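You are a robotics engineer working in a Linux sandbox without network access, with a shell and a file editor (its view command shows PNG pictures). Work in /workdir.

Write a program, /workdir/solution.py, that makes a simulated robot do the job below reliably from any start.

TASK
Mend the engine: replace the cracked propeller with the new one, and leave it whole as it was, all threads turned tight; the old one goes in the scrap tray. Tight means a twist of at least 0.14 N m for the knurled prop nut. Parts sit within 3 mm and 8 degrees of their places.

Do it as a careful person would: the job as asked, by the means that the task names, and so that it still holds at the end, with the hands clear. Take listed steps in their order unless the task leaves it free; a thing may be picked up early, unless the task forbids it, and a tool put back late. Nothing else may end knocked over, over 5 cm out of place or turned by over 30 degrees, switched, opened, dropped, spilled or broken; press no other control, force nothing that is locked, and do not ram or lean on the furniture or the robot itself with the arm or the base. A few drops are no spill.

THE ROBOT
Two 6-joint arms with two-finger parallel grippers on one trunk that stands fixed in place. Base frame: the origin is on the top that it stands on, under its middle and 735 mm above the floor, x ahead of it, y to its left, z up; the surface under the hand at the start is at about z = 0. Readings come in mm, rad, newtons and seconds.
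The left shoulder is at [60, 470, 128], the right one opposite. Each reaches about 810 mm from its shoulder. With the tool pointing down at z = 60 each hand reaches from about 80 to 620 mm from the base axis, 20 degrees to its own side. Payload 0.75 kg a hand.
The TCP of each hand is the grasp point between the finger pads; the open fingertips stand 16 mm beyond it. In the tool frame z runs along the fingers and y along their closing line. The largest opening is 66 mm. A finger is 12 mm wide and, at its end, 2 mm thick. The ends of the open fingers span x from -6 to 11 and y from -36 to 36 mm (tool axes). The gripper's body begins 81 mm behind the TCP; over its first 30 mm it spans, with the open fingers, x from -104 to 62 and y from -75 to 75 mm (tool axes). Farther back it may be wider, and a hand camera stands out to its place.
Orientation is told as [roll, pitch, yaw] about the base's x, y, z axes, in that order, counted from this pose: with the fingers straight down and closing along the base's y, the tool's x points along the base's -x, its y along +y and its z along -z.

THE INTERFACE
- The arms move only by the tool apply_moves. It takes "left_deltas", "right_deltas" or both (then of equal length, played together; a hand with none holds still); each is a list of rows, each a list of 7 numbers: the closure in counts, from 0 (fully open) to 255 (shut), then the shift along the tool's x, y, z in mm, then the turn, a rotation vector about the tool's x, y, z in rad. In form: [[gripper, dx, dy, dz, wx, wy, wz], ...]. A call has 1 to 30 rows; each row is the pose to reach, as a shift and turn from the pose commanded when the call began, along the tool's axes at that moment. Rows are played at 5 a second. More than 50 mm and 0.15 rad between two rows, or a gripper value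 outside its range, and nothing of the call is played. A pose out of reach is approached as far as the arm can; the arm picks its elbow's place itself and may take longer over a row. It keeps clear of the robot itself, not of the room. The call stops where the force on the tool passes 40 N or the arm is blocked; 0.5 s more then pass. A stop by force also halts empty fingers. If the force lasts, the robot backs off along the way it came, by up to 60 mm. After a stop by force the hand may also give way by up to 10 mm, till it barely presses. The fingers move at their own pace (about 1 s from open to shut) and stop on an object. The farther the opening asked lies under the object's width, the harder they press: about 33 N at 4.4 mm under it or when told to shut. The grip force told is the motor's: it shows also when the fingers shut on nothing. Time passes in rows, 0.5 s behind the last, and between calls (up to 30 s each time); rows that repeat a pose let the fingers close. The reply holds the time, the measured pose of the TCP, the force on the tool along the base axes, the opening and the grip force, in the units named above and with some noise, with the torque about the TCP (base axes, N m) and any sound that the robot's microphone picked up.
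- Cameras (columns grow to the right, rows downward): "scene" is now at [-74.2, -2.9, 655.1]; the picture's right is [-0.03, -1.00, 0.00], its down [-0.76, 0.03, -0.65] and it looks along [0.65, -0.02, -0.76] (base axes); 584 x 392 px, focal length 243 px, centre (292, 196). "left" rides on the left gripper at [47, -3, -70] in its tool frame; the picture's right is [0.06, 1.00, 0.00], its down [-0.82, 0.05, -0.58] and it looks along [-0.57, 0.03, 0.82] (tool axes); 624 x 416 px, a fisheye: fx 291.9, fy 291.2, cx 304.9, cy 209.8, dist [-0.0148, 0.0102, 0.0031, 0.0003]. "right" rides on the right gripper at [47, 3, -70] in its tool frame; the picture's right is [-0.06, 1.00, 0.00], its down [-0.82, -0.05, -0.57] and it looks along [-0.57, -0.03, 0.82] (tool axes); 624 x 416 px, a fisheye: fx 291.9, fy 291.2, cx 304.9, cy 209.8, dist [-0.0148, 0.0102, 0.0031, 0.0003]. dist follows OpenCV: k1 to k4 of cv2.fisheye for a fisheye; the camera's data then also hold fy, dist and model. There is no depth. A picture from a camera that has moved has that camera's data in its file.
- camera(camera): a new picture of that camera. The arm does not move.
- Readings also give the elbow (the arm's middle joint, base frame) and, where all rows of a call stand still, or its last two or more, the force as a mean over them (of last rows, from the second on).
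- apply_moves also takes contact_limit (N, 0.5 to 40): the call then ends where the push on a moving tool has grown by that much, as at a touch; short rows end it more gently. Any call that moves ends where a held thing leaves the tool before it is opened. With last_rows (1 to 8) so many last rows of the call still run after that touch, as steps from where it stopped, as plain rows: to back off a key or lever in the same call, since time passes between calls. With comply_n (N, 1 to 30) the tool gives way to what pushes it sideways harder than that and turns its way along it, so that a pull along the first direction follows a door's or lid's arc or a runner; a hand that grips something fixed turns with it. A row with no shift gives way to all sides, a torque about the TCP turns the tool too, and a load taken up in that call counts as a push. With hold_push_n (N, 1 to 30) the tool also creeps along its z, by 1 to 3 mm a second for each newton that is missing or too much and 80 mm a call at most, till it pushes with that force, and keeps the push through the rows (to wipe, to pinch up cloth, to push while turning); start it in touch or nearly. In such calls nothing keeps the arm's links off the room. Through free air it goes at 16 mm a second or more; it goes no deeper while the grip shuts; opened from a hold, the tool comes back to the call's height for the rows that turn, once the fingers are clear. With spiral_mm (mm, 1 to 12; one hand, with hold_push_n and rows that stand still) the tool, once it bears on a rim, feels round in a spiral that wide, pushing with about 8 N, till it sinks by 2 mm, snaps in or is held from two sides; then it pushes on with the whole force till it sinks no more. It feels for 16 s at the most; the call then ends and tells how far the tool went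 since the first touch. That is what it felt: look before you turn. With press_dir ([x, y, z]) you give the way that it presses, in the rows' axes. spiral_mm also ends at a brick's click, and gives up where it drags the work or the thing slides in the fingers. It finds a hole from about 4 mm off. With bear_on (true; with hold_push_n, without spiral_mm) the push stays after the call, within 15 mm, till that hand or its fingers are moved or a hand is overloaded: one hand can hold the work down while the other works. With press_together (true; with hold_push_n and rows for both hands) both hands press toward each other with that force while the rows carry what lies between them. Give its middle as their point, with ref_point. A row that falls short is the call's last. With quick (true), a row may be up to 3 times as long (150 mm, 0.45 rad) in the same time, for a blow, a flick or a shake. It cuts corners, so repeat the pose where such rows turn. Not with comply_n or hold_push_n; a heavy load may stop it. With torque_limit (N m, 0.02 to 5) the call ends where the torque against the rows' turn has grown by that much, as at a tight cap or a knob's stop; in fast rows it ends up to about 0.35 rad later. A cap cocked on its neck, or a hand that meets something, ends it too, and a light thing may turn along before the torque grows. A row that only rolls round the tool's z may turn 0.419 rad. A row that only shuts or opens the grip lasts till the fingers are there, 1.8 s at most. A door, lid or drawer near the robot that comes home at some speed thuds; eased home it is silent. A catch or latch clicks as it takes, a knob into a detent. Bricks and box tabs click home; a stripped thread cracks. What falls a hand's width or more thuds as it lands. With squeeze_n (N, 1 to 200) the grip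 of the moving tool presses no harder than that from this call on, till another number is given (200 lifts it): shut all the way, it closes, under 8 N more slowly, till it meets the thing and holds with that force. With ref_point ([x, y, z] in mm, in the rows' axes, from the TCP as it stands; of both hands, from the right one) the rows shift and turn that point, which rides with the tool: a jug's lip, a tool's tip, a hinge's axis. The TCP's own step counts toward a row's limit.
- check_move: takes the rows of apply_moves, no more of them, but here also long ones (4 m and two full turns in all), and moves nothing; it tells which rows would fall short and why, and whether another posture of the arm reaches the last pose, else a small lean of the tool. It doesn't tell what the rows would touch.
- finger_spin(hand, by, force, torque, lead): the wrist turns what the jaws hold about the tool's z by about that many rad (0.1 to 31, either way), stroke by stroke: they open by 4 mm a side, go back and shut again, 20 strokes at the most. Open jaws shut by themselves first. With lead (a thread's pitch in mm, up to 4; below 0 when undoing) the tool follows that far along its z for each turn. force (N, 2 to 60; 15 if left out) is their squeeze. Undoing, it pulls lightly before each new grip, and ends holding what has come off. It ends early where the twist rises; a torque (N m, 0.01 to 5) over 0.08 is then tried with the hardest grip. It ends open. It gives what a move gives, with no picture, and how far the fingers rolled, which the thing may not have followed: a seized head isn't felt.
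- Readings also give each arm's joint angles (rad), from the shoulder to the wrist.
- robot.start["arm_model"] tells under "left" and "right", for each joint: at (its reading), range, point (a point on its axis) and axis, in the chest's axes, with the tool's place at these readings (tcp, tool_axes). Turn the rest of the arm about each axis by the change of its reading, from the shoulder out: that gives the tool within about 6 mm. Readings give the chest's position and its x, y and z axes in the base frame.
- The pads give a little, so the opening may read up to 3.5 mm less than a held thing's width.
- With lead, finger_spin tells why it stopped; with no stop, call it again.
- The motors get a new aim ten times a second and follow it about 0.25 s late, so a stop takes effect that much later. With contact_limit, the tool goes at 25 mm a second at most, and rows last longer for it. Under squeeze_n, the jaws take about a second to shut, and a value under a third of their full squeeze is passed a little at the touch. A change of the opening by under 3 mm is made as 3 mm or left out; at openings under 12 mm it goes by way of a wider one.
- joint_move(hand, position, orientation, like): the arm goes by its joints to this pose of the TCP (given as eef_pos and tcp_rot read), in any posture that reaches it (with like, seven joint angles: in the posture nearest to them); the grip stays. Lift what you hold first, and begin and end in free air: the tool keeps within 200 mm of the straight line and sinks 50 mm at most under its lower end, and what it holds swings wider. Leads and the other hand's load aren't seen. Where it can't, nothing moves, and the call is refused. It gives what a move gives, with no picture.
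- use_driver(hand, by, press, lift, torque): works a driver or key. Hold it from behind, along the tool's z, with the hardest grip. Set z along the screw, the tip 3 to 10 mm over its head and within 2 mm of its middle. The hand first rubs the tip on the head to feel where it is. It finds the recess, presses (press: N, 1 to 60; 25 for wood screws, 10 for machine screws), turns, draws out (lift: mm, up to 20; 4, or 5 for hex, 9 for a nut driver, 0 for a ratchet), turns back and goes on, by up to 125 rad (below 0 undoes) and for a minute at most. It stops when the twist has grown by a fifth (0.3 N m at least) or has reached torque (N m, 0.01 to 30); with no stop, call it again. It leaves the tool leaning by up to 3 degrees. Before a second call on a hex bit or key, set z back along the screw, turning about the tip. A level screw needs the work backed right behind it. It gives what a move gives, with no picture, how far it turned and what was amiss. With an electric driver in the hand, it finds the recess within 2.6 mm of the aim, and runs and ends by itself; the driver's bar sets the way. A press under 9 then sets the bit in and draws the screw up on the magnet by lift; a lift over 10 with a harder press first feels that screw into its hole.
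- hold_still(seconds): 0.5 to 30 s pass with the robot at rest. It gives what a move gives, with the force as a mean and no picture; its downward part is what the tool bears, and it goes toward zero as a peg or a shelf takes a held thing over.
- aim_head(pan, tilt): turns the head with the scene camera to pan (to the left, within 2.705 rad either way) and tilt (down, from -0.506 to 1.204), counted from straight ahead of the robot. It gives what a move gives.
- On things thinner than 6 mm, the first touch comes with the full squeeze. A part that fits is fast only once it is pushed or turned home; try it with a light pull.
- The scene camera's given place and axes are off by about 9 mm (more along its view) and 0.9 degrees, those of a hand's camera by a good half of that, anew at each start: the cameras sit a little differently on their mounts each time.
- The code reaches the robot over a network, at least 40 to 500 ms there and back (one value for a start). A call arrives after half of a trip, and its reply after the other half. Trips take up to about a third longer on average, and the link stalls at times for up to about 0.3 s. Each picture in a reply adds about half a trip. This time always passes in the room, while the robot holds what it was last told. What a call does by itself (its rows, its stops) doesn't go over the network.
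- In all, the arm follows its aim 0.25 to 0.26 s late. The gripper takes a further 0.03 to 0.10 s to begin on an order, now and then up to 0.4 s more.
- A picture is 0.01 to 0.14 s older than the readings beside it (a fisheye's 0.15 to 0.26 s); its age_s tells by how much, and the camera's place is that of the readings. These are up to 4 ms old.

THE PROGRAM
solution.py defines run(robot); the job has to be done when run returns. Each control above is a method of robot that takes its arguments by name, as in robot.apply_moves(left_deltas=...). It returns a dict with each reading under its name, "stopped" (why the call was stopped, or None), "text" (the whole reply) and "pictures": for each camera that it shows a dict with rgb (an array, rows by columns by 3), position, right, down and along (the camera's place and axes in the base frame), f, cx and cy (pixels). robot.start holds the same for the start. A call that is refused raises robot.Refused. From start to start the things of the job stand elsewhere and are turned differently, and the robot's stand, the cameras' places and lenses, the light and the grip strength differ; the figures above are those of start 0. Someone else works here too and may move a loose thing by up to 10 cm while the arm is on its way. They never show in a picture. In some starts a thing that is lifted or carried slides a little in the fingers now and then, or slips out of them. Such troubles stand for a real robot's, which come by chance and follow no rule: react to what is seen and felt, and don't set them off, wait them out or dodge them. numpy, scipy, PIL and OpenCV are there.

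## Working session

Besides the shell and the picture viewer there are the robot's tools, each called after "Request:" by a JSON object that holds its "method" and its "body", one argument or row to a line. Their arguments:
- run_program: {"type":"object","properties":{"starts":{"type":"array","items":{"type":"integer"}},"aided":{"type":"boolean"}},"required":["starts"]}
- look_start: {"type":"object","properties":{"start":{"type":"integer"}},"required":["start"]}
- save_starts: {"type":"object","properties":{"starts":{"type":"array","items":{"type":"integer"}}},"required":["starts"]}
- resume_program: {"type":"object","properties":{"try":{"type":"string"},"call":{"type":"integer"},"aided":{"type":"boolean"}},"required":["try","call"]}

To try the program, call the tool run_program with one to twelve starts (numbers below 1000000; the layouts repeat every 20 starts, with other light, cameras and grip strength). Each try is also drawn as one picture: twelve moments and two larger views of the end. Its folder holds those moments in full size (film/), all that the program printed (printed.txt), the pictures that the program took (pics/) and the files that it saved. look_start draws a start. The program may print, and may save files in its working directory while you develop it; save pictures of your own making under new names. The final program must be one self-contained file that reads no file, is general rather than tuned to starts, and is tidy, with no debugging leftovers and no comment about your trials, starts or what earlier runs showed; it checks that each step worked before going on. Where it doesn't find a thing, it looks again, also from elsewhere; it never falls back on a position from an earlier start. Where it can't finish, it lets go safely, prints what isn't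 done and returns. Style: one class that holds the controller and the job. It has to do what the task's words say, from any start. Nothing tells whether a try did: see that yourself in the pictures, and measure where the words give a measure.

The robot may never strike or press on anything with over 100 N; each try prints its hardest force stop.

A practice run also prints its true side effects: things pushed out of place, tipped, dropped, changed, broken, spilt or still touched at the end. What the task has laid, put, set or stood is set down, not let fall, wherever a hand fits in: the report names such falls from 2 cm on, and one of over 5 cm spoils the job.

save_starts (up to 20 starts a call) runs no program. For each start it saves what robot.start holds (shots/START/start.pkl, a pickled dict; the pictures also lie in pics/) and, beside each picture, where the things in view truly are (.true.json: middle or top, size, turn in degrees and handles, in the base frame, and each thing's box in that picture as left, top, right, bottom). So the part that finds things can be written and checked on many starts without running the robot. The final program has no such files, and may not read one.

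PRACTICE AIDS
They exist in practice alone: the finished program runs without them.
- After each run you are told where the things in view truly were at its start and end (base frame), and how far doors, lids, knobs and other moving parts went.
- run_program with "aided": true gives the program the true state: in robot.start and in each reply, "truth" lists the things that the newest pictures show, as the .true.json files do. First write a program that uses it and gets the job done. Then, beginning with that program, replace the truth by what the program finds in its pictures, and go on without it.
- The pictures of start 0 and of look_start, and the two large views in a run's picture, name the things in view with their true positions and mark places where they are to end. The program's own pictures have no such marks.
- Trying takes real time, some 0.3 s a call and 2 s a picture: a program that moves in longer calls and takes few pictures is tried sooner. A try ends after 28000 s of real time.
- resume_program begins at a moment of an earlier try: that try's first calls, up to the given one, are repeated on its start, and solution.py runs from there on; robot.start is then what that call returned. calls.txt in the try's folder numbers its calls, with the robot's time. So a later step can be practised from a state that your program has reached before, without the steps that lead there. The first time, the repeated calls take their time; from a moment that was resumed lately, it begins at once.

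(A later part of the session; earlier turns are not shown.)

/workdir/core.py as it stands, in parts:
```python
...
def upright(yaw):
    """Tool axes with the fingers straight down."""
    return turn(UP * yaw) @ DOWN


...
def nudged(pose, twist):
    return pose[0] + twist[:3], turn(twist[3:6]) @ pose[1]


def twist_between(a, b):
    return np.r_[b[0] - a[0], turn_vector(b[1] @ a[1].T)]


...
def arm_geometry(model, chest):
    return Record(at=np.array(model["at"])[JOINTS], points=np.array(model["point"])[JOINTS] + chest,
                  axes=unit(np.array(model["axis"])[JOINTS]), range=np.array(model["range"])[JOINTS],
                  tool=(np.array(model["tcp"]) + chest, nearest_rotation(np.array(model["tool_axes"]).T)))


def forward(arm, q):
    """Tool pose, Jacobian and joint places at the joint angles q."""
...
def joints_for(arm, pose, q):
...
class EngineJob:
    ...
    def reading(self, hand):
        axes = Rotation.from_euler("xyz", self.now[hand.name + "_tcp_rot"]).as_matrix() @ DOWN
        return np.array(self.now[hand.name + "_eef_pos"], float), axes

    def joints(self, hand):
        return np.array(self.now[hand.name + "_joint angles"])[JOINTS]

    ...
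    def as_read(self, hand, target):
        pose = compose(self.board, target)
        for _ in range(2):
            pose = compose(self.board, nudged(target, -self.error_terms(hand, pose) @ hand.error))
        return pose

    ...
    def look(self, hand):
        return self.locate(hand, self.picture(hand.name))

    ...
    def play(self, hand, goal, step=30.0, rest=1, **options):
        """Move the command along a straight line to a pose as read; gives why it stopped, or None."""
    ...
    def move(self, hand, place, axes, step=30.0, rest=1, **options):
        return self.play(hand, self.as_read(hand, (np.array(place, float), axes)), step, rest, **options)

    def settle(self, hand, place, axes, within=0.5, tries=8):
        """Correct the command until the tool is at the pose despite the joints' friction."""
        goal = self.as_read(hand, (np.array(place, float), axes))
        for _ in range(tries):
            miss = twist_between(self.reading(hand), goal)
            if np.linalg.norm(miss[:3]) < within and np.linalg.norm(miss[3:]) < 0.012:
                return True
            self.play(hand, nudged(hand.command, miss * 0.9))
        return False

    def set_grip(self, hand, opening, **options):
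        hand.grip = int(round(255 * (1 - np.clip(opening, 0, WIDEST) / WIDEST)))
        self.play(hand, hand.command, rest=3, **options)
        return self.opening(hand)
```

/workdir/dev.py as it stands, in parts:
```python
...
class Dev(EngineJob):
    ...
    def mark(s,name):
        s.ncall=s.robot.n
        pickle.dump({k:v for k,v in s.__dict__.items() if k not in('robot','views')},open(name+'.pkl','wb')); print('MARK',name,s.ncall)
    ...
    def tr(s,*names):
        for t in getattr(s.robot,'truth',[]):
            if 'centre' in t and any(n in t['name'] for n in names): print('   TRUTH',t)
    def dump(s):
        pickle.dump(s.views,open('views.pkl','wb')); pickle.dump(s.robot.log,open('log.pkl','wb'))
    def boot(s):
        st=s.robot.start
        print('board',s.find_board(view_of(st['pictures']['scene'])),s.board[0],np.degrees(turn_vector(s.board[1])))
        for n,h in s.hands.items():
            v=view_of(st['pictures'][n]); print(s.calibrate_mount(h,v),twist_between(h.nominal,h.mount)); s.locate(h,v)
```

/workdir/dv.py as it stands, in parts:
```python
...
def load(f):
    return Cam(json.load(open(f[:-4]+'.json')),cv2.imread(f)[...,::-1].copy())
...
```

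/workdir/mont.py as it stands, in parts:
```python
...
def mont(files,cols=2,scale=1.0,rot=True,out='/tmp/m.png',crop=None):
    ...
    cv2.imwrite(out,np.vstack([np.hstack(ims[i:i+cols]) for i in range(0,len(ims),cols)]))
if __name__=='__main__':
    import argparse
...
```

```bash
cd /workdir; cut -c1-165 runs/005_start0/printed.txt | head -90 | grep -v "^True"; cat > vw.py <<'E'
import sys
from dev import *
from mont import mont
def views(run):
    import glob
    return pickle.load(open(glob.glob(f'/workdir/runs/{int(run):03d}_*/views.pkl')[0],'rb'))
def img(v,g=0.8,label=None):
    im=np.ascontiguousarray(np.uint8(255*(v.rgb[::-1,::-1,::-1]/255.)**g))
    return im
if __name__=='__main__':
    V=views(sys.argv[1]); ids=eval(sys.argv[2]); sc=float(sys.argv[3]) if len(sys.argv)>3 else 1
    crop=eval(sys.argv[4]) if len(sys.argv)>4 else (0,0,624,416)
    ims=[]
    for i in ids:
        im=np.ascontiguousarray(img(V[i])[crop[1]:crop[3],crop[0]:crop[2]]); im=cv2.resize(im,None,fx=sc,fy=sc,interpolation=cv2.INTER_CUBIC if sc>1 else cv2.INTER_AREA); cv2.putText(im,str(i),(3,16),0,0.6,(0,255,255),2); ims.append(im)
    mont(ims,max(1,min(len(ims),1400//ims[0].shape[1])))
E
python3 vw.py 5 "[3,6,8,10,15,16,17,14]"
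```

```text
board True [358.56 -22.12   0.  ] [0. 0. 0.]
 view0 #0 left sup 93 surprise [-13.02 -14.93   2.66] [-3.44  0.22 -1.87] tool [-42.67 135.69 282.26] [-2.74  0.71 -2.12]
 view1 #0 right sup 133 surprise [-14.35 -15.31   0.8 ] [ 0.23  2.47 -0.41] tool [-116.91 -126.58  301.6 ] [-0.34  2.93 -0.11]
  #1 apply l [298.1, 260.8, 255.8] [0.063, 0.012, 0.03] F[6.2, -6.0, 3.3] Tz0.01 op66.0 g0.0   
  #2 apply r [310.1, -126.5, 234.1] [0.002, -0.042, 0.01] F[0.1, 0.7, 1.7] Tz-0.01 op66.0 g0.0   
 view2 #3 right sup 112 surprise [ 0.64 -0.78 -0.43] [ 0.07  0.01 -0.34] tool [ -62.63 -120.1   234.38] [ 0.67  0.08 -0.44]
  #4 apply r [331.9, -98.1, 210.8] [-0.038, 0.01, 1.578] F[-5.3, -7.1, -3.9] Tz0.0 op66.0 g0.1   
 view3 #5 right sup 77 surprise [ 0.34 -0.84  0.07] [0.08 0.19 0.06] tool [-39.92 -92.96 211.2 ] [ 0.45  0.34 89.45]
  #6 apply r [324.4, -5.2, 202.1] [-0.045, 0.007, 1.585] F[-6.8, -12.0, -5.0] Tz0.0 op66.0 g0.0   
 view4 #7 right sup 70 surprise [0.23 0.18 0.49] [ 0.   -0.02  0.04] tool [-44.59  -0.87 203.02] [-0.02  0.07 90.41]
  #8 apply r [329.4, -3.9, 199.5] [-0.045, 0.005, 1.578] F[-7.7, -12.6, -5.3] Tz0.0 op66.0 g0.0   
  #9 apply r [329.4, -3.9, 199.5] [-0.045, 0.005, 1.578] F[-2.2, -4.6, 0.4] Tz0.0 op66.0 g0.1   
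  #10 apply r [329.5, -3.9, 199.4] [-0.045, 0.005, 1.578] F[-3.3, -4.0, 0.0] Tz-0.02 op66.0 g0.0   
  #11 apply r [330.1, -4.0, 197.9] [-0.046, 0.009, 1.576] F[-5.9, -10.0, -4.5] Tz0.08 op66.0 g0.0   
  #12 apply r [330.0, -4.4, 197.2] [-0.046, 0.014, 1.574] F[2.7, 5.4, 3.8] Tz-0.03 op66.0 g0.0   
  #13 apply r [330.0, -3.9, 196.0] [-0.044, 0.012, 1.574] F[-4.7, -8.5, -4.8] Tz0.0 op66.0 g0.1   
  #14 apply r [329.2, -3.1, 189.2] [-0.037, 0.016, 1.578] F[9.2, 16.4, 4.5] Tz-0.03 op66.0 g0.1   
  #15 apply r [328.9, -4.1, 199.3] [-0.044, 0.007, 1.576] F[-1.0, -1.3, -3.4] Tz0.01 op66.0 g0.1   
 view5 #16 right sup 69 surprise [-0.24 -0.39 -0.67] [-0.07  0.1  -0.  ] tool [-40.26  -0.22 199.58] [ 0.04  0.25 89.92]
  #17 apply r [330.7, -2.4, 154.5] [-0.04, 0.021, 1.587] F[7.9, 14.6, 3.7] Tz0.02 op66.0 g0.1   
  #18 apply r [329.5, -5.3, 160.2] [-0.045, 0.015, 1.586] F[9.2, 16.4, 3.6] Tz0.02 op66.0 g0.0   
  #19 apply r [329.6, -4.7, 167.5] [-0.049, 0.007, 1.587] F[-1.6, -2.5, -4.0] Tz-0.03 op66.0 g0.1   
  #20 apply r [329.7, -3.1, 164.6] [-0.051, 0.002, 1.578] F[5.8, 9.6, 1.2] Tz0.03 op66.0 g0.1   
  #21 apply r [328.5, -4.1, 163.8] [-0.049, 0.005, 1.583] F[3.3, 5.6, -1.2] Tz0.0 op66.0 g0.0   
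  #22 apply r [328.3, -4.7, 164.6] [-0.047, 0.009, 1.585] F[-0.7, 0.4, -4.3] Tz0.0 op66.0 g0.1   
  #23 apply r [329.0, -3.4, 172.6] [-0.054, -0.003, 1.586] F[-3.7, -7.1, -4.9] Tz-0.01 op66.0 g0.2   
  #24 apply r [328.7, -3.0, 167.2] [-0.05, -0.002, 1.588] F[-1.3, -3.1, -1.6] Tz-0.01 op66.0 g0.1   
  #25 apply r [329.5, -3.7, 167.2] [-0.051, -0.002, 1.585] F[0.9, 1.6, 1.1] Tz0.01 op66.0 g0.1   
 view6 #26 right sup 66 surprise [0.18 0.22 0.32] [ 0.04 -0.04 -0.  ] tool [-39.72   0.55 167.73] [ 0.23 -0.52 90.02]
  #27 apply r [329.8, -4.2, 125.5] [-0.044, 0.016, 1.588] F[5.7, 8.8, 2.9] Tz0.02 op66.0 g0.1   
  #28 apply r [329.6, -4.0, 124.7] [-0.044, 0.016, 1.59] F[8.4, 11.7, 2.2] Tz0.03 op66.0 g0.1   
  #29 apply r [328.1, -6.3, 128.1] [-0.046, 0.012, 1.59] F[7.8, 14.1, 1.6] Tz0.01 op66.0 g0.0   
  #30 apply r [328.7, -4.7, 131.7] [-0.049, 0.005, 1.59] F[-2.4, -2.2, -3.5] Tz0.01 op66.0 g0.1   
  #31 apply r [328.7, -4.6, 132.0] [-0.049, 0.003, 1.59] F[-1.5, -2.8, -1.2] Tz-0.02 op66.0 g0.1   
  #32 apply r [329.4, -2.8, 135.2] [-0.053, -0.005, 1.59] F[-4.4, -8.9, -3.4] Tz0.0 op66.0 g0.0   
  #33 apply r [329.9, -3.0, 135.2] [-0.054, -0.004, 1.59] F[-1.6, -4.0, -0.3] Tz0.01 op66.0 g0.0   
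  #34 apply r [329.3, -3.7, 131.1] [-0.049, 0.005, 1.59] F[-0.4, 0.4, 3.4] Tz-0.01 op66.0 g0.1   
  #35 apply r [328.5, -5.3, 126.8] [-0.046, 0.012, 1.59] F[2.0, 3.6, 3.2] Tz-0.02 op66.0 g0.0   
 view7 #36 right sup 46 surprise [-0.21 -0.69 -0.29] [ 0.    0.04 -0.11] tool [-40.92  -1.55 127.07] [-0.12  0.37 89.91]
MARK a 36
  #37 apply r [329.1, -5.8, 126.3] [-0.045, 0.012, 1.592] F[1.8, 4.9, 4.0] Tz-0.02 op54.9 g33.3   
 view8 #38 right sup 44 surprise [0.07 0.24 0.29] [ 0.03 -0.08 -0.02] tool [-40.26  -1.81 126.87] [-0.11  0.31 90.  ]
   TRUTH {'name': 'spinner cone', 'centre': [329.0, -10.0, 140.0], 'size': [56.0, 56.0, 67.0], 'yaw': -89.0, 'tilt': 0, 'foot_top_z': [106.0, 173.0]}
  #39 apply r [329.1, -5.8, 126.3] [-0.045, 0.012, 1.592] F[-0.6, -2.7, -0.6] Tz0.02 op54.9 g32.9   
  #40 apply r [329.1, -5.8, 126.3] [-0.045, 0.012, 1.592] F[-1.7, -2.7, -4.8] Tz0.01 op54.9 g32.8   
  #41 apply r [328.8, -6.3, 126.3] [-0.044, 0.016, 1.592] F[-4.7, -9.2, -10.1] Tz-0.02 op54.9 g32.8   
  #42 apply r [328.6, -6.7, 132.8] [-0.044, 0.019, 1.592] F[-3.3, -7.8, -2.4] Tz-0.01 op54.9 g33.4   ['heard: pop']
  #43 apply r [328.9, -6.1, 136.5] [-0.046, 0.016, 1.592] F[-5.4, -9.2, -3.5] Tz0.01 op54.9 g32.8   
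  #44 apply r [328.7, -6.0, 139.4] [-0.046, 0.016, 1.592] F[-5.2, -9.2, -4.2] Tz0.01 op54.9 g32.9   
  #45 apply r [329.0, -5.6, 145.5] [-0.047, 0.012, 1.59] F[-6.5, -11.9, -3.3] Tz0.01 op54.9 g33.2   
  #46 apply r [328.9, -6.0, 148.1] [-0.046, 0.014, 1.59] F[-5.4, -10.1, -3.9] Tz-0.03 op54.9 g33.0   
  #47 apply r [328.6, -6.1, 149.3] [-0.046, 0.014, 1.59] F[0.1, -0.9, -0.1] Tz-0.01 op54.9 g33.2   
  #48 apply r [328.6, -6.3, 155.5] [-0.047, 0.012, 1.588] F[-6.9, -11.7, -4.0] Tz0.01 op54.9 g32.9   
  #49 apply r [328.4, -6.7, 155.5] [-0.045, 0.014, 1.59] F[-4.3, -7.4, -3.7] Tz0.01 op54.9 g32.5   
  #50 apply r [328.7, -6.4, 160.7] [-0.047, 0.012, 1.588] F[-7.4, -11.9, -5.1] Tz0.01 op54.9 g33.6   
 view9 #51 right sup 36 surprise [-0.2   0.09  0.16] [-0.01  0.04  0.09] tool [-40.83  -2.31 161.4 ] [-0.19  0.26 90.15]
   TRUTH {'name': 'spinner cone', 'centre': [329.0, -11.0, 174.0], 'size': [56.0, 56.0, 67.0], 'yaw': -89.0, 'tilt': 0, 'foot_top_z': [140.0, 208.0]}
   TRUTH {'name': 'cracked propeller', 'centre': [329.0, -11.0, 115.0], 'size': [228.0, 25.0, 12.0], 'yaw': -89.0, 'tilt': 0, 'foot_top_z': [109.0, 121.0]}
  #52 apply r [329.5, -4.6, 185.3] [-0.047, 0.01, 1.581] F[-7.6, -13.4, -4.5] Tz0.06 op54.9 g32.9   
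 view10 #53 right sup 35 surprise [0.09 0.09 0.04] [-0.02  0.02 -0.  ] tool [-39.75  -0.5  186.05] [-0.16  0.2  90.03]
   TRUTH {'name': 'prop washer', 'centre': [329.0, -11.0, 124.0], 'size': [29.0, 29.0, 5.0], 'yaw': -89.0, 'tilt': 0, 'foot_top_z': [121.0, 126.0]}
   TRUTH {'name': 'spinner cone', 'centre': [330.0, -9.0, 199.0], 'size': [56.0, 56.0, 67.0], 'yaw': -89.0, 'tilt': 0, 'foot_top_z': [165.0, 232.0]}
   TRUTH {'name': 'cracked propeller', 'centre': [329.0, -11.0, 115.0], 'size': [228.0, 25.0, 12.0], 'yaw': -89.0, 'tilt': 0, 'foot_top_z': [109.0, 121.0]}
  #54 apply r [331.0, -153.7, 180.1] [-0.037, 0.026, 1.592] F[5.9, 8.5, 1.2] Tz-0.02 op54.9 g33.1   
 view11 #55 right sup 54 surprise [ 0.63 -0.02 -0.17] [ 0.03  0.02 -0.08] tool [ -41.72 -148.02  180.36] [-0.06  0.99 89.76]
  #56 apply r [305.0, -285.3, 183.7] [-0.039, 0.025, 1.595] F[6.2, 4.4, 1.4] Tz-0.02 op54.9 g33.4   
  #57 apply r [305.8, -283.8, 64.6] [-0.044, 0.005, 1.62] F[0.5, 0.5, 3.4] Tz0.04 op54.9 g32.9   
  #58 apply r [304.3, -286.4, 55.4] [-0.037, 0.017, 1.623] F[-0.4, -1.1, 3.4] Tz-0.04 op54.9 g32.9   
  #59 apply r [304.4, -286.2, 54.8] [-0.04, 0.014, 1.618] F[0.6, 0.7, 2.4] Tz0.0 op54.9 g32.8   
  #60 apply r [304.7, -287.3, 54.3] [-0.042, 0.019, 1.609] F[0.2, -0.7, 3.4] Tz-0.02 op54.9 g32.6   
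  #61 apply r [304.3, -287.0, 54.2] [-0.04, 0.016, 1.62] F[-1.3, -0.2, 1.2] Tz0.06 op54.9 g33.1   
  #62 apply r [303.9, -287.4, 54.1] [-0.038, 0.017, 1.62] F[-0.5, 0.7, -0.3] Tz0.08 op54.9 g33.2   
  #63 apply r [303.9, -287.4, 54.0] [-0.037, 0.018, 1.619] F[-1.3, -0.5, -0.3] Tz0.04 op54.9 g32.9   
  #64 apply r [303.5, -287.6, 54.7] [-0.033, 0.021, 1.616] F[-4.5, -3.1, -1.2] Tz0.04 op54.9 g32.7   
  #65 apply r [304.3, -288.1, 54.9] [-0.036, 0.023, 1.616] F[-1.9, -1.9, 0.1] Tz-0.01 op54.9 g32.7   
 view12 #66 right sup 45 surprise [0.33 0.11 0.16] [ 0.22 -0.05  0.02] tool [ -70.03 -281.3    55.09] [-0.01  0.21 89.93]
   TRUTH {'name': 'spinner cone', 'centre': [302.0, -291.0, 68.0], 'size': [56.0, 56.0, 67.0], 'yaw': -89.0, 'tilt': 1, 'foot_top_z': [34.0, 102.0]}
  #67 apply r [304.7, -284.6, 33.2] [-0.042, 0.012, 1.616] F[1.9, -0.1, 2.9] Tz0.02 op54.9 g33.3 {'contact_limit': 5}  
 view13 #68 right sup 40 surprise [ 0.03 -0.17  0.15] [-0.01  0.01 -0.01] tool [ -69.19 -278.38   33.59] [ 0.08 -0.51 89.74]
   TRUTH {'name': 'spinner cone', 'centre': [303.0, -288.0, 46.0], 'size': [56.0, 56.0, 67.0], 'yaw': -90.0, 'tilt': 1, 'foot_top_z': [12.0, 81.0]}
  #69 apply r [303.5, -284.2, 32.8] [-0.037, 0.009, 1.623] F[1.1, 0.6, 3.1] Tz0.02 op65.8 g0.1   
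  #70 apply r [303.0, -289.9, 124.6] [-0.028, 0.026, 1.606] F[-0.2, -0.2, -4.3] Tz0.0 op65.8 g0.1   
 view14 #71 right sup 89 surprise [0.3  0.28 0.03] [-0.07  0.05  0.06] tool [ -71.66 -282.    124.88] [ 0.54  0.78 89.96]
   TRUTH {'name': 'spinner cone', 'centre': [303.0, -287.0, 46.0], 'size': [56.0, 56.0, 67.0], 'yaw': -90.0, 'tilt': 0, 'foot_top_z': [12.0, 79.0]}
  #72 apply r [304.5, -289.6, 183.9] [-0.032, 0.028, 1.597] F[1.8, 0.0, -4.8] Tz0.03 op65.8 g0.0   
  #73 apply r [327.6, -2.7, 175.6] [-0.045, 0.011, 1.588] F[-7.7, -12.7, -4.6] Tz0.03 op65.8 g0.0   
 view15 #74 right sup 68 surprise [-0.3  -0.16 -0.1 ] [-0.1  -0.11 -0.04] tool [-41.41   1.32 176.24] [-0.11  0.28 90.3 ]
   TRUTH {'name': 'prop washer', 'centre': [329.0, -11.0, 124.0], 'size': [29.0, 29.0, 5.0], 'yaw': -89.0, 'tilt': 0, 'foot_top_z': [121.0, 126.0]}
```

View /tmp/m.png

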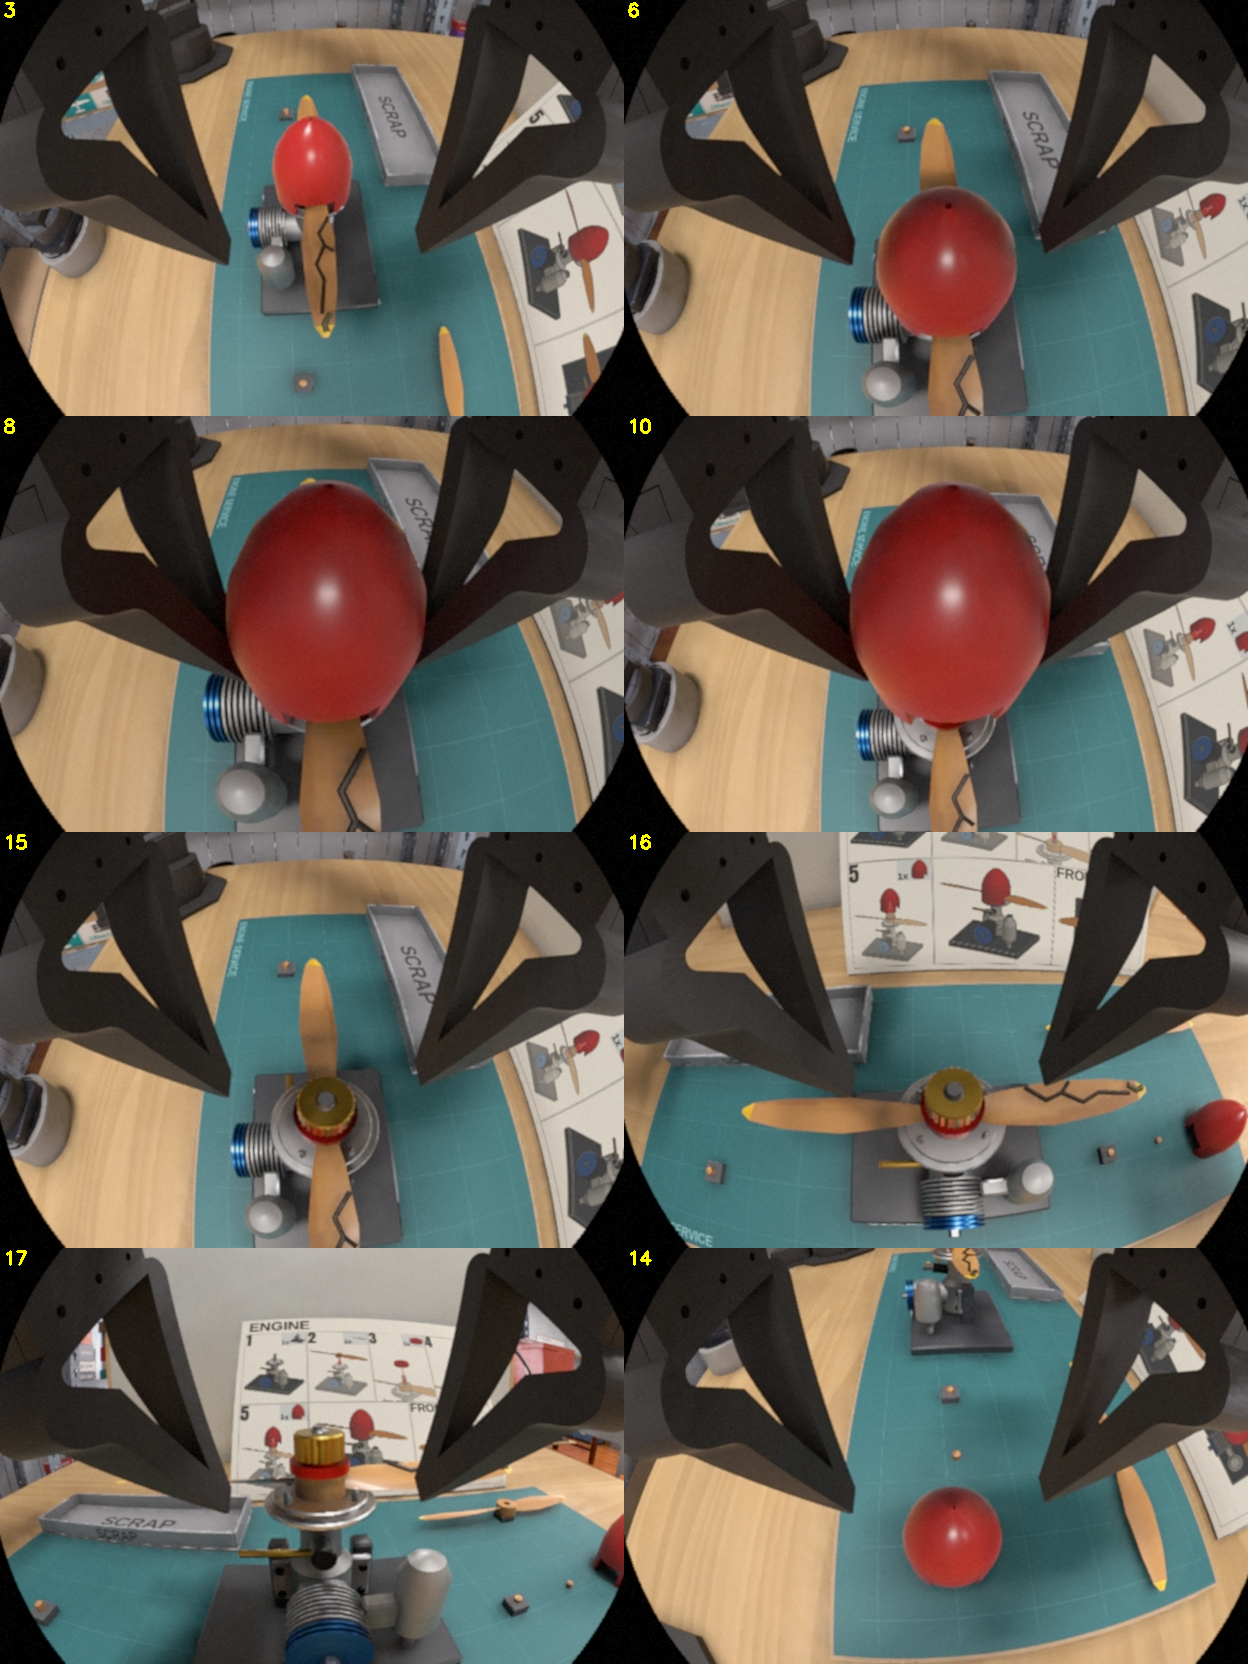

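```bash
cd /workdir
cat > solution.py <<'E'
import sys; sys.path.insert(0,'/workdir')
from dev import *
def run(robot):
    j=Dev(robot); j.boot(); L,R=j.hands['left'],j.hands['right']; j.robot.verbose=False
    rec=[]
    try:
        j.move(L,[-70,270,260],upright(0))
        Y=upright(np.pi/2)
        j.move(R,[-40,-90,230],Y)
        j.move(R,[-130,-90,200],Y)
        j.move(R,[-140,60,160],Y,rest=3) if 0 else None
        j.move(R,[50,-80,160],Y,rest=3)
        q0=joints_for(R.arm,R.command,j.joints(R))
        def go(tag,dq,n=1,rest=1):
            goal=forward(R.arm,q0+dq)[0]
            d=np.linalg.norm(goal[0]-R.command[0])
            j.play(R,goal,step=max(d/n*1.001,1e-3),rest=rest)
            rec.append((tag,dq.copy(),j.joints(R)-q0,joints_for(R.arm,j.reading(R),j.joints(R))-q0,j.now['right_force'],j.now['right_ft_torque'],j.reading(R)))
        print(q0)
        for k in range(6):
            e=np.eye(6)[k]*1e-3
            for d in list(range(3,31,3))+list(range(27,-31,-3))+list(range(-27,1,3)): go(('step',k),e*d)
            for n in (1,4):
              for d in (40,0,-40,0,20,0): go(('ramp',k,n),e*d,n)
        pickle.dump((q0,rec),open('rec.pkl','wb'))
    finally: j.dump()
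E
```

```text
(no output)
```

Request:
{"method": "run_program", "body": {
  "starts": [0]
}}

```text
start 0: the program ran to its end; ended at 371 s after 316 calls; force stops 0; side effects: none; picture: runs/006_start0/film.png
truly, at the start (base frame, mm): engine stand middle [327.0, -10.0, 77.0], turned -89.0 degrees; new propeller middle [442.0, -229.0, 26.0], turned -89.0 degrees; spinner cone middle [329.0, -10.0, 140.0], turned -89.0 degrees; cracked propeller middle [329.0, -10.0, 115.0], turned -89.0 degrees; scrap tray top [457.0, 196.0, 16.0], turned -89.0 degrees; scrap tray middle [457.0, 196.0, 23.0], turned -89.0 degrees; teal project board middle [369.0, -10.0, 14.0], turned -89.0 degrees; engine leaflet middle [646.0, -109.0, 133.0], turned -90.0 degrees
truly, at the end (base frame, mm): engine stand middle [327.0, -10.0, 77.0], turned -89.0 degrees; new propeller middle [442.0, -229.0, 26.0], turned -89.0 degrees; spinner cone middle [329.0, -10.0, 140.0], turned -89.0 degrees; cracked propeller middle [329.0, -10.0, 115.0], turned -89.0 degrees; scrap tray top [457.0, 196.0, 16.0], turned -89.0 degrees; teal project board middle [369.0, -10.0, 14.0], turned -89.0 degrees; engine leaflet middle [646.0, -109.0, 133.0], turned -90.0 degrees; scrap tray middle [457.0, 196.0, 23.0], turned -89.0 degrees
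board True [358.56 -22.12   0.  ] [0. 0. 0.]
True [-6.7   1.53  4.7   0.01  0.    0.  ]
 view0 #0 left sup 93 surprise [-13.02 -14.93   2.66] [-3.44  0.22 -1.87] tool [-42.67 135.69 282.26] [-2.74  0.71 -2.12]
True [-0.87  2.96 -3.18  0.    0.    0.01]
 view1 #0 right sup 133 surprise [-14.35 -15.31   0.8 ] [ 0.23  2.47 -0.41] tool [-116.91 -126.58  301.6 ] [-0.34  2.93 -0.11]
[ 0.83  0.63  0.87 -0.04  1.63 -0.76]
```

```bash
cd /workdir; cat > t11.py <<'E'
from dev import *
q0,rec=pickle.load(open('runs/006_start0/rec.pkl','rb'))
for k in range(6):
    r=[x for x in rec if x[0]==('step',k)]
    print('joint',k); print(' cmd',' '.join('%3d'%round(x[1][k]*1e3) for x in r)); print(' got',' '.join('%3d'%round(x[2][k]*1e3) for x in r))
    if k in(1,2): print(' oth',' '.join('%3d'%round(x[2][3-k]*1e3) for x in r))
    for n in(1,4):
        r=[x for x in rec if x[0]==('ramp',k,n)]; print(' ramp',n,[(round(x[1][k]*1e3),round(x[2][k]*1e3)) for x in r])
E
python3 t11.py
```

```text
joint 0
 cmd   3   6   9  12  15  18  21  24  27  30  27  24  21  18  15  12   9   6   3   0  -3  -6  -9 -12 -15 -18 -21 -24 -27 -30 -27 -24 -21 -18 -15 -12  -9  -6  -3   0
 got   0   0   4   7   9  11  16  19  23  26  26  26  21  21  16  11   7   4   4   2  -1  -5  -7 -10 -15 -17 -24 -24 -26 -26 -26 -26 -26 -19 -15 -14 -10 -10  -7  -3
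 ramp 1 [(40, 40), (0, -3), (-40, -45), (0, 0), (20, 19), (0, 0)]
 ramp 4 [(40, 39), (0, 0), (-40, -40), (0, -1), (20, 18), (0, 2)]
joint 1
 cmd   3   6   9  12  15  18  21  24  27  30  27  24  21  18  15  12   9   6   3   0  -3  -6  -9 -12 -15 -18 -21 -24 -27 -30 -27 -24 -21 -18 -15 -12  -9  -6  -3   0
 got   6   6   9  14  16  16  23  23  23  32  33  33  33  33  33  33  32  32  28  26  26  26  16  16  14  13  11   7  -1  -1  -3  -3  -3  -3  -3  -3  -3  -3  -3   0
 oth  -2  -2  -2  -7  -7  -7  -7  -9  -9  -9 -14 -12 -12 -14 -17 -10 -10 -10  -3  -3  -3  -9  -3  -3  -3 -12 -12 -12  -3  -9  -9  -9 -14 -16  -9 -10 -10 -10  -3  -3
 ramp 1 [(40, 37), (0, 30), (-40, -14), (0, -1), (20, 9), (0, 9)]
 ramp 4 [(40, 37), (0, 25), (-40, -10), (0, 6), (20, 16), (0, 20)]
joint 2
 cmd   3   6   9  12  15  18  21  24  27  30  27  24  21  18  15  12   9   6   3   0  -3  -6  -9 -12 -15 -18 -21 -24 -27 -30 -27 -24 -21 -18 -15 -12  -9  -6  -3   0
 got -21 -14   0   0   4   9   9   9  18  25  25  19  18  14  12   2  -3  -9  -9 -10 -10 -10 -10 -10 -12 -16 -29 -33 -38 -38 -33 -31 -28 -29 -17 -17 -17 -17 -12  -7
 oth  20  20  20  20  20  18  18  18  18  18  18  18  16  16  16  16  16  16  16  16  16  16  16  14  14  14  14  14  14  14  14  14  13  13  13  13  13  13  13  13
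 ramp 1 [(40, 28), (0, 12), (-40, -29), (0, -2), (20, 9), (0, 0)]
 ramp 4 [(40, 26), (0, -7), (-40, -52), (0, -12), (20, 18), (0, -5)]
joint 3
 cmd   3   6   9  12  15  18  21  24  27  30  27  24  21  18  15  12   9   6   3   0  -3  -6  -9 -12 -15 -18 -21 -24 -27 -30 -27 -24 -21 -18 -15 -12  -9  -6  -3   0
 got   3   3  11  11  18  18  18  25  27  27  27  27  25  25  25  13  13  13  13   1   1   1   1  -4  -4 -11 -11 -17 -17 -22 -22 -22 -20 -18 -11 -11 -11  -4  -4  -4
 ramp 1 [(40, 44), (0, 3), (-40, -29), (0, 3), (20, 24), (0, 4)]
 ramp 4 [(40, 41), (0, 10), (-40, -32), (0, 3), (20, 20), (0, 8)]
joint 4
 cmd   3   6   9  12  15  18  21  24  27  30  27  24  21  18  15  12   9   6   3   0  -3  -6  -9 -12 -15 -18 -21 -24 -27 -30 -27 -24 -21 -18 -15 -12  -9  -6  -3   0
 got   3   3   3  26  26  24  22  35  35  33  33  33  36  28  28  26  21  15  21  12  10  10  10   8   8 -11  -7  -7 -11 -11 -11 -11 -21 -14 -13 -11  -6   1   0   3
 ramp 1 [(40, 45), (0, 5), (-40, -40), (0, 8), (20, 21), (0, 14)]
 ramp 4 [(40, 36), (0, 10), (-40, -34), (0, -4), (20, 31), (0, 24)]
joint 5
 cmd   3   6   9  12  15  18  21  24  27  30  27  24  21  18  15  12   9   6   3   0  -3  -6  -9 -12 -15 -18 -21 -24 -27 -30 -27 -24 -21 -18 -15 -12  -9  -6  -3   0
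 got  -2  -2   3   3  12  12  19  19  19  26  26  21  21  21  15  15  12  12   9   5   5   2  -2  -5  -9 -14 -21 -21 -26 -26 -26 -26 -26 -19 -19 -19 -12 -12 -12  -7
 ramp 1 [(40, 35), (0, 3), (-40, -40), (0, -7), (20, 15), (0, 2)]
 ramp 4 [(40, 31), (0, 2), (-40, -37), (0, -7), (20, 14), (0, -2)]
```

```bash
cd /workdir; cat > t11.py <<'E'
from dev import *
q0,rec=pickle.load(open('runs/006_start0/rec.pkl','rb'))
st=pickle.load(open('shots/0/start.pkl','rb')); arm=arm_geometry(st['arm_model']['right'],np.array([0,0,128.]))
for k in (1,4):
  for x in [x for x in rec if x[0]==('step',k)][:28]:
    jac=forward(arm,q0)[1]
    print('%3d'%round(x[1][k]*1e3),(x[2]*1e3).round(0),(x[3]*1e3).round(0),(jac.T@np.r_[np.array(x[4])/1000,x[5]]).round(2),x[6][0]-forward(arm,q0+x[1])[0][0])
E
python3 t11.py
```

```text
  3 [ 0.  6. -2.  4.  1. -4.] [ 1.  7. -3.  3.  2. -3.] [0.41 0.7  1.75 0.15 1.32 0.03] [-0.55  0.65 -1.13]
  6 [-1.  6. -2.  4.  1. -4.] [-1.  6. -2.  2.  3. -3.] [-0.43 -0.3   0.41 -0.26  0.62  0.02] [-0.11 -0.31  0.65]
  9 [-1.  9. -2.  4.  3. -4.] [-0.  7. -1.  3.  2. -3.] [-0.26  1.08  2.57  0.01  1.91 -0.  ] [-0.37 -0.17  0.84]
 12 [-1. 14. -7.  4.  5. -4.] [-1. 13. -5.  2.  3. -3.] [-0.05  1.86  3.52  0.08  2.43 -0.03] [0.18 0.17 0.92]
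 15 [-1. 16. -7.  4.  5. -4.] [-0. 15. -6.  3.  4. -3.] [0.44 1.21 2.75 0.3  2.04 0.02] [-0.06  0.42  1.5 ]
 18 [-1. 16. -7.  4.  5. -4.] [-0. 15. -5.  3.  3. -3.] [-0.59 -0.18  0.8  -0.19  0.98  0.01] [-0.11  0.37  2.98]
 21 [-1. 23. -7.  4.  5. -4.] [-1. 22. -7.  3.  5. -3.] [0.33 0.43 1.81 0.19 1.6  0.  ] [0.25 0.13 1.67]
 24 [-1. 23. -9.  4.  5. -4.] [-1. 23. -8.  5.  6. -4.] [-0.37 -0.03  0.59 -0.14  0.57 -0.03] [0.22 0.19 3.05]
 27 [-1. 23. -9.  4.  5. -4.] [-1. 24. -9.  3.  7. -3.] [-0.41 -0.86 -0.75 -0.12 -0.16 -0.03] [0.18 0.05 4.43]
 30 [-1. 32. -9.  6.  8. -4.] [-1. 29. -4.  6.  6. -5.] [0.53 1.   2.94 0.29 2.32 0.02] [-0.55 -0.08  1.62]
 27 [ -1.  33. -14.   6.  14.  -4.] [ -1.  34. -17.   6.  16.  -3.] [-0.23  1.13  3.01  0.04  2.34 -0.  ] [-0.42  0.35  0.93]
 24 [ -1.  33. -12.   6.   8.  -4.] [ -1.  32. -10.   6.   7.  -3.] [ 0.52 -1.06 -1.77  0.25 -1.1   0.02] [ 0.02  0.69 -1.05]
 21 [ -1.  33. -12.   6.  10.  -4.] [ -1.  33. -13.   6.  11.  -3.] [-0.04  0.98  2.03  0.07  1.43 -0.03] [-0.15  0.53 -2.63]
 18 [ -1.  33. -14.   6.  14.  -4.] [ -1.  33. -15.   6.  15.  -3.] [-0.61  1.31  2.32 -0.13  1.52 -0.01] [-0.41  0.27 -3.72]
 15 [ -1.  33. -17.   8.  15.  -4.] [ -1.  32. -17.   8.  15.  -3.] [-0.08  0.17  0.4  -0.12  0.37 -0.02] [-0.26  0.92 -4.2 ]
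 12 [ -1.  33. -10.   6.   5.  -4.] [-1. 31. -8.  6.  3. -4.] [ 0.07 -0.71 -2.67  0.05 -2.22 -0.02] [ 0.48  1.17 -8.08]
  9 [ -1.  32. -10.   6.   5.  -4.] [-1. 31. -8.  6.  3. -4.] [-0.01 -0.22 -1.9   0.04 -1.89  0.01] [ 0.53  1.23 -9.56]
  6 [ -1.  32. -10.   6.   8.  -4.] [-1. 30. -7.  6.  5. -4.] [-0.24  0.99 -0.54 -0.02 -1.22 -0.01] [  0.19   0.79 -10.85]
  3 [-1. 28. -3.  4.  1. -4.] [-1. 29. -5.  3.  2. -4.] [ 0.1  -0.74 -3.68  0.04 -3.25 -0.01] [  0.65   0.85 -12.23]
  0 [-1. 26. -3.  4.  3. -4.] [-1. 27. -2.  3.  1. -4.] [-0.18  1.21 -0.32  0.01 -1.12  0.01] [  0.41   0.61 -13.51]
 -3 [-1. 26. -3.  4.  7. -4.] [-1. 25. -1.  4.  4. -4.] [-0.19  1.68  0.29 -0.   -0.79 -0.03] [ -0.13   0.08 -14.69]
 -6 [-1. 26. -9.  4. 12. -4.] [ -1.  26. -10.   4.  13.  -3.] [ 0.29  1.65  0.57  0.21 -0.51  0.  ] [ -0.07   0.25 -14.07]
 -9 [-1. 16. -3.  4.  1. -4.] [-0. 18. -8.  3.  4. -3.] [-0.09 -0.54 -2.86 -0.15 -2.55 -0.03] [  0.7    1.03 -11.95]
-12 [-1. 16. -3.  4.  1. -4.] [-0. 17. -8.  3.  5. -3.] [ 0.08  0.48 -0.71 -0.06 -1.12  0.02] [  0.68   1.01 -13.23]
-15 [-1. 14. -3.  4.  7. -4.] [-1. 14. -4.  4.  8. -3.] [ 0.06  1.73  0.04 -0.03 -1.07 -0.  ] [ -0.05   0.09 -14.31]
-18 [ -1.  13. -12.   1.  12.  -4.] [ -1.  13. -12.   2.  10.  -4.] [ 0.31 -0.19 -2.35  0.17 -2.2  -0.03] [  0.83   0.48 -12.89]
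-21 [ -1.  11. -12.   1.  12.  -4.] [ -1.  10. -12.   0.  11.  -4.] [ 0.31  0.43 -1.72  0.02 -2.06  0.  ] [  1.01   0.27 -12.77]
-24 [ -1.   7. -12.   1.  14.  -4.] [ -1.   7. -11.   2.  12.  -4.] [ 0.14 -0.02 -2.54 -0.03 -2.51 -0.03] [  0.6    0.26 -12.95]
  3 [-1.  9. -3.  8.  3. -2.] [-0.  9. -4.  7.  3. -1.] [-0.43  0.08 -0.48 -0.14 -0.57 -0.02] [ 0.01  1.25 -3.7 ]
  6 [-1.  9.  0.  8.  3. -2.] [-1.  7.  2.  7.  0. -1.] [ 0.01  0.36  0.13  0.06 -0.14 -0.  ] [ 0.12  1.09 -4.49]
  9 [-1.  9.  0.  8.  3. -2.] [-1.  9. -1.  7.  5. -1.] [-0.06  0.2  -0.28  0.01 -0.47  0.01] [ 0.43  1.33 -4.39]
 12 [ -1.   9. -19.   8.  26.  -2.] [ -1.  10. -21.   7.  28.  -2.] [-0.4   0.2   1.6  -0.08  1.47 -0.02] [0.03 0.77 0.72]
 15 [ -1.   9. -17.   8.  26.  -2.] [ -1.  10. -19.   7.  26.  -2.] [-0.65 -0.95 -1.45 -0.24 -0.82  0.01] [0.44 1.31 0.12]
 18 [ -1.   9. -10.   8.  24.  -2.] [ -1.  10. -12.   7.  24.  -2.] [ 0.37 -1.3  -1.86  0.17 -1.06  0.02] [ 0.35  1.15 -1.78]
 21 [ -1.   9. -10.   6.  22.  -2.] [ -1.   9. -11.   7.  23.  -2.] [-0.07 -0.71 -1.4  -0.04 -0.95 -0.  ] [ 0.76  1.49 -1.88]
 24 [ -1.   9. -12.   8.  35.  -2.] [ -1.  10. -13.   7.  35.  -2.] [ 0.01  0.82  1.95  0.1   1.46 -0.04] [-0.24  0.63 -1.48]
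 27 [ -1.   9. -12.   8.  35.  -2.] [ -1.  10. -14.   7.  35.  -2.] [-0.31 -0.18 -0.84 -0.08 -0.69 -0.01] [ 0.17  1.17 -1.49]
 30 [-1.  9. -9.  6. 33. -2.] [ -1.  10. -10.   7.  35.  -2.] [-0.01 -0.63 -1.93 -0.02 -1.52  0.  ] [ 0.38  1.11 -2.39]
 27 [-1.  9. -7.  6. 33. -2.] [ -1.  10. -10.   7.  35.  -2.] [ 0.53 -0.93 -2.04  0.19 -1.47 -0.01] [-0.03  0.67 -2.49]
 24 [-1.  9. -7.  6. 33. -2.] [-1. 10. -9.  7. 34. -2.] [0.28 0.85 1.7  0.18 1.15 0.01] [-0.54  0.13 -2.38]
 21 [ -1.   9. -12.   6.  36.  -2.] [ -1.  10. -13.   6.  37.  -2.] [ 0.15  1.55  2.7   0.17  1.75 -0.01] [-0.74 -0.21 -1.28]
 18 [ -3.   9. -10.   8.  28.  -2.] [ -2.   9. -10.   8.  27.  -0.] [ 0.32 -0.36 -0.76  0.18 -0.53  0.01] [-0.15  0.45 -1.78]
 15 [ -3.   9. -10.   8.  28.  -2.] [ -2.   9. -10.   8.  27.  -1.] [ 0.2  -0.3  -0.57  0.15 -0.35 -0.01] [-0.46 -0.09 -1.88]
 12 [ -3.   9. -16.   8.  26.  -2.] [ -2.   8. -13.   7.  24.  -0.] [-0.11 -1.32 -1.48 -0.01 -0.67  0.02] [-0.17  0.17 -0.48]
  9 [ -3.   9. -14.   8.  21.  -2.] [ -2.   9. -13.   7.  20.  -0.] [-0.13 -1.12 -1.76 -0.03 -1.06  0.  ] [ 0.03  0.43 -0.89]
  6 [-3.  9. -9.  8. 15. -2.] [-2.  9. -9.  7. 15. -1.] [ 0.04  1.61  2.86  0.14  1.92 -0.  ] [-0.28  0.09 -2.09]
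  3 [ -3.   9. -19.   8.  21.  -2.] [ -1.   9. -19.   6.  20.   0.] [-0.67 -0.68 -0.33 -0.21  0.17  0.02] [-0.19  0.35  0.8 ]
  0 [ -3.   9. -14.   8.  12.  -2.] [ -2.   9. -14.   8.  11.  -2.] [-0.16 -1.02 -1.76 -0.03 -1.1  -0.01] [ 0.01  0.51 -0.81]
 -3 [ -3.   9. -14.   6.  10.  -2.] [ -1.   8. -12.   6.   9.  -2.] [ 0.2  -0.71 -0.81  0.14 -0.32 -0.02] [-0.3   0.17 -0.92]
 -6 [ -3.   9. -14.   6.  10.  -2.] [ -1.   8. -12.   6.   9.  -2.] [ 0.03  0.99  2.25  0.1   1.73 -0.02] [-0.71 -0.27 -0.93]
 -9 [ -3.   9. -16.   6.  10.  -2.] [ -2.   9. -15.   8.  10.  -2.] [0.07 0.53 1.54 0.12 1.35 0.01] [-0.82 -0.41 -0.45]
-12 [ -3.  11. -19.   6.   8.  -2.] [ -1.  11. -21.   6.  10.  -2.] [0.   1.08 2.49 0.1  2.01 0.01] [-0.52 -0.05  0.13]
-15 [ -3.  11. -19.   6.   8.  -2.] [ -1.  11. -22.   6.  10.  -2.] [ 0.15  0.87  2.19  0.14  1.81 -0.  ] [-0.93 -0.49  0.22]
-18 [ -3.  11.  -7.   6. -11.  -2.] [ -1.  10.  -6.   5. -13.  -1.] [ 0.08  0.74  1.41  0.15  0.91 -0.  ] [ 0.06  0.17 -3.4 ]
-21 [ -3.  11. -12.   6.  -7.  -2.] [ -2.   9. -10.   6.  -9.  -2.] [ 0.24  1.39  2.66  0.21  1.84 -0.02] [-0.34 -0.17 -1.83]
-24 [ -1.  11. -12.   6.  -7.  -2.] [ -2.   9. -12.   6.  -8.  -2.] [-0.1   1.53  2.73  0.06  1.81 -0.02] [-0.65 -0.61 -1.75]
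```

```bash
cd /workdir; python3 - <<'E'
s=open('core.py').read()
a=s.index('    def settle('); b=s.index('    def set_grip')
s=s[:a]+'''    def settle(self, hand, place, axes, within=0.7, height=2.0, tries=10):
        """Correct the command until the tool is at the pose despite the joints' friction."""
        goal = self.as_read(hand, (np.array(place, float), axes))
        for _ in range(tries):
            miss = twist_between(self.reading(hand), goal)
            off = np.array([np.hypot(*miss[:2]) > within, abs(miss[2]) > height, np.linalg.norm(miss[3:]) > 0.02])
            if not off.any():
                return True
            self.play(hand, nudged(hand.command, miss * np.repeat(off * [0.6, 0.7, 0.6], [2, 1, 3])))
        return False

    def call(self, hand, control, **arguments):
        self.now = getattr(self.robot, control)(hand=hand.name, **arguments)
        hand.command = self.reading(hand)
        return self.now["text"]

'''+s[b:]
open('core.py','w').write(s)
E
cat > solution.py <<'E'
import sys; sys.path.insert(0,'/workdir')
from dev import *
def run(robot):
    j=Dev(robot,'005_start0/b'); L,R=j.hands['left'],j.hands['right']
    try:
        Y=upright(np.pi/2)
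        j.set_grip(R,36)
        j.settle(R,[-40,0,170],Y,height=4); j.look(R)
        j.move(R,[-40,0,152],Y,step=5); j.settle(R,[-40,0,147],Y); j.look(R)
        j.mark('c')
        for i in range(8):
            t=j.call(R,'finger_spin',by=-12.6 if i else -6.3,force=30,torque=1.0,lead=-1.25); print(t) if i==0 else 0
            j.look(R); j.tr('nut','washer','cracked','stand')
            if j.now['right_grip_force']>3: break
    finally: j.dump()
E
```

```text
(no output)
```

Request:
{"method": "resume_program", "body": {
  "try": "005_start0",
  "call": 74,
  "aided": true
}}

```text
start 0: the program ran to its end; ended at 248 s after 21 calls; force stops 0; side effects: en washer is still touched; en nut is still touched; picture: runs/007_start0/film.png
truly, at the start (base frame, mm): engine stand middle [327.0, -10.0, 77.0], turned -89.0 degrees; new propeller middle [442.0, -229.0, 26.0], turned -89.0 degrees; spinner cone middle [329.0, -10.0, 140.0], turned -89.0 degrees; cracked propeller middle [329.0, -10.0, 115.0], turned -89.0 degrees; scrap tray top [457.0, 196.0, 16.0], turned -89.0 degrees; scrap tray middle [457.0, 196.0, 23.0], turned -89.0 degrees; teal project board middle [369.0, -10.0, 14.0], turned -89.0 degrees; engine leaflet middle [646.0, -109.0, 133.0], turned -90.0 degrees
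truly, at the end (base frame, mm): engine stand middle [324.0, -13.0, 77.0], turned -121.0 degrees; new propeller middle [442.0, -229.0, 26.0], turned -89.0 degrees; prop washer middle [325.0, -14.0, 124.0], turned -145.0 degrees; knurled prop nut middle [326.0, -15.0, 133.0], turned -25.0 degrees; spinner cone middle [303.0, -287.0, 46.0], turned -90.0 degrees; cracked propeller middle [326.0, -14.0, 115.0], turned -134.0 degrees; scrap tray top [457.0, 196.0, 16.0], turned -89.0 degrees; teal project board middle [369.0, -10.0, 14.0], turned -89.0 degrees; scrap tray middle [457.0, 196.0, 23.0], turned -89.0 degrees; engine leaflet middle [646.0, -109.0, 133.0], turned -90.0 degrees

   TRUTH {'name': 'knurled prop nut', 'centre': [327.0, -13.0, 133.0], 'size': [24.0, 24.0, 13.0], 'yaw': 7.0, 'tilt': 0, 'foot_top_z': [127.0, 140.0]}
   TRUTH {'name': 'cracked propeller', 'centre': [327.0, -13.0, 115.0], 'size': [228.0, 25.0, 12.0], 'yaw': -89.0, 'tilt': 0, 'foot_top_z': [109.0, 121.0]}
  #92 finge r [325.8, -5.7, 135.6] [0.059, -0.021, -2.161] F[-3.0, -5.4, -3.5] Tz0.02 op65.8 g0.1 {'hand': 'right', 'by': -12.6, 'force': 30, 'torque': 1.0, 'lead': -1.25} the force on the tool changed by as much as was asked; the commanded pose is now the measured one ['stopped: the force on the tool changed by as much as was asked; the commanded pose is now the measured one', 'fingers rolled: -0.07', 'strokes: 2']
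 view3 #93 right sup 50 surprise [0.03 0.5  0.33] [-0.07 -0.07 -0.  ] tool [-43.    -1.05 136.09] [  -2.18   -2.68 -124.74]
   TRUTH {'name': 'engine stand', 'centre': [324.0, -13.0, 77.0], 'size': [150.0, 114.0, 130.0], 'yaw': -121.0, 'tilt': 0, 'foot_top_z': [12.0, 142.0]}
   TRUTH {'name': 'prop washer', 'centre': [326.0, -14.0, 124.0], 'size': [29.0, 29.0, 5.0], 'yaw': -147.0, 'tilt': 0, 'foot_top_z': [121.0, 126.0]}
   TRUTH {'name': 'knurled prop nut', 'centre': [326.0, -15.0, 133.0], 'size': [24.0, 24.0, 13.0], 'yaw': -25.0, 'tilt': 0, 'foot_top_z': [127.0, 140.0]}
   TRUTH {'name': 'cracked propeller', 'centre': [326.0, -14.0, 115.0], 'size': [228.0, 25.0, 12.0], 'yaw': -134.0, 'tilt': 0, 'foot_top_z': [109.0, 121.0]}
  #94 finge r [325.3, -6.4, 139.2] [0.082, -0.023, -2.152] F[0.9, 1.1, 0.5] Tz-0.01 op25.7 g33.2 {'hand': 'right', 'by': -12.6, 'force': 30, 'torque': 1.0, 'lead': -1.25} the arm has no room for the strokes ['fingers rolled: -0.052', 'strokes: 3', 'stopped: the arm has no room for the strokes']
 view4 #95 right sup 50 surprise [ 0.04 -0.01  0.08] [ 0.07  0.06 -0.03] tool [-43.46  -1.82 139.58] [  -1.55   -4.08 -124.19]
   TRUTH {'name': 'engine stand', 'centre': [324.0, -13.0, 77.0], 'size': [150.0, 114.0, 130.0], 'yaw': -121.0, 'tilt': 0, 'foot_top_z': [12.0, 142.0]}
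   TRUTH {'name': 'prop washer', 'centre': [325.0, -14.0, 124.0], 'size': [29.0, 29.0, 5.0], 'yaw': -145.0, 'tilt': 0, 'foot_top_z': [121.0, 126.0]}
   TRUTH {'name': 'knurled prop nut', 'centre': [326.0, -15.0, 133.0], 'size': [24.0, 24.0, 13.0], 'yaw': -25.0, 'tilt': 0, 'foot_top_z': [127.0, 140.0]}
   TRUTH {'name': 'cracked propeller', 'centre': [326.0, -14.0, 115.0], 'size': [228.0, 25.0, 12.0], 'yaw': -134.0, 'tilt': 0, 'foot_top_z': [109.0, 121.0]}
```

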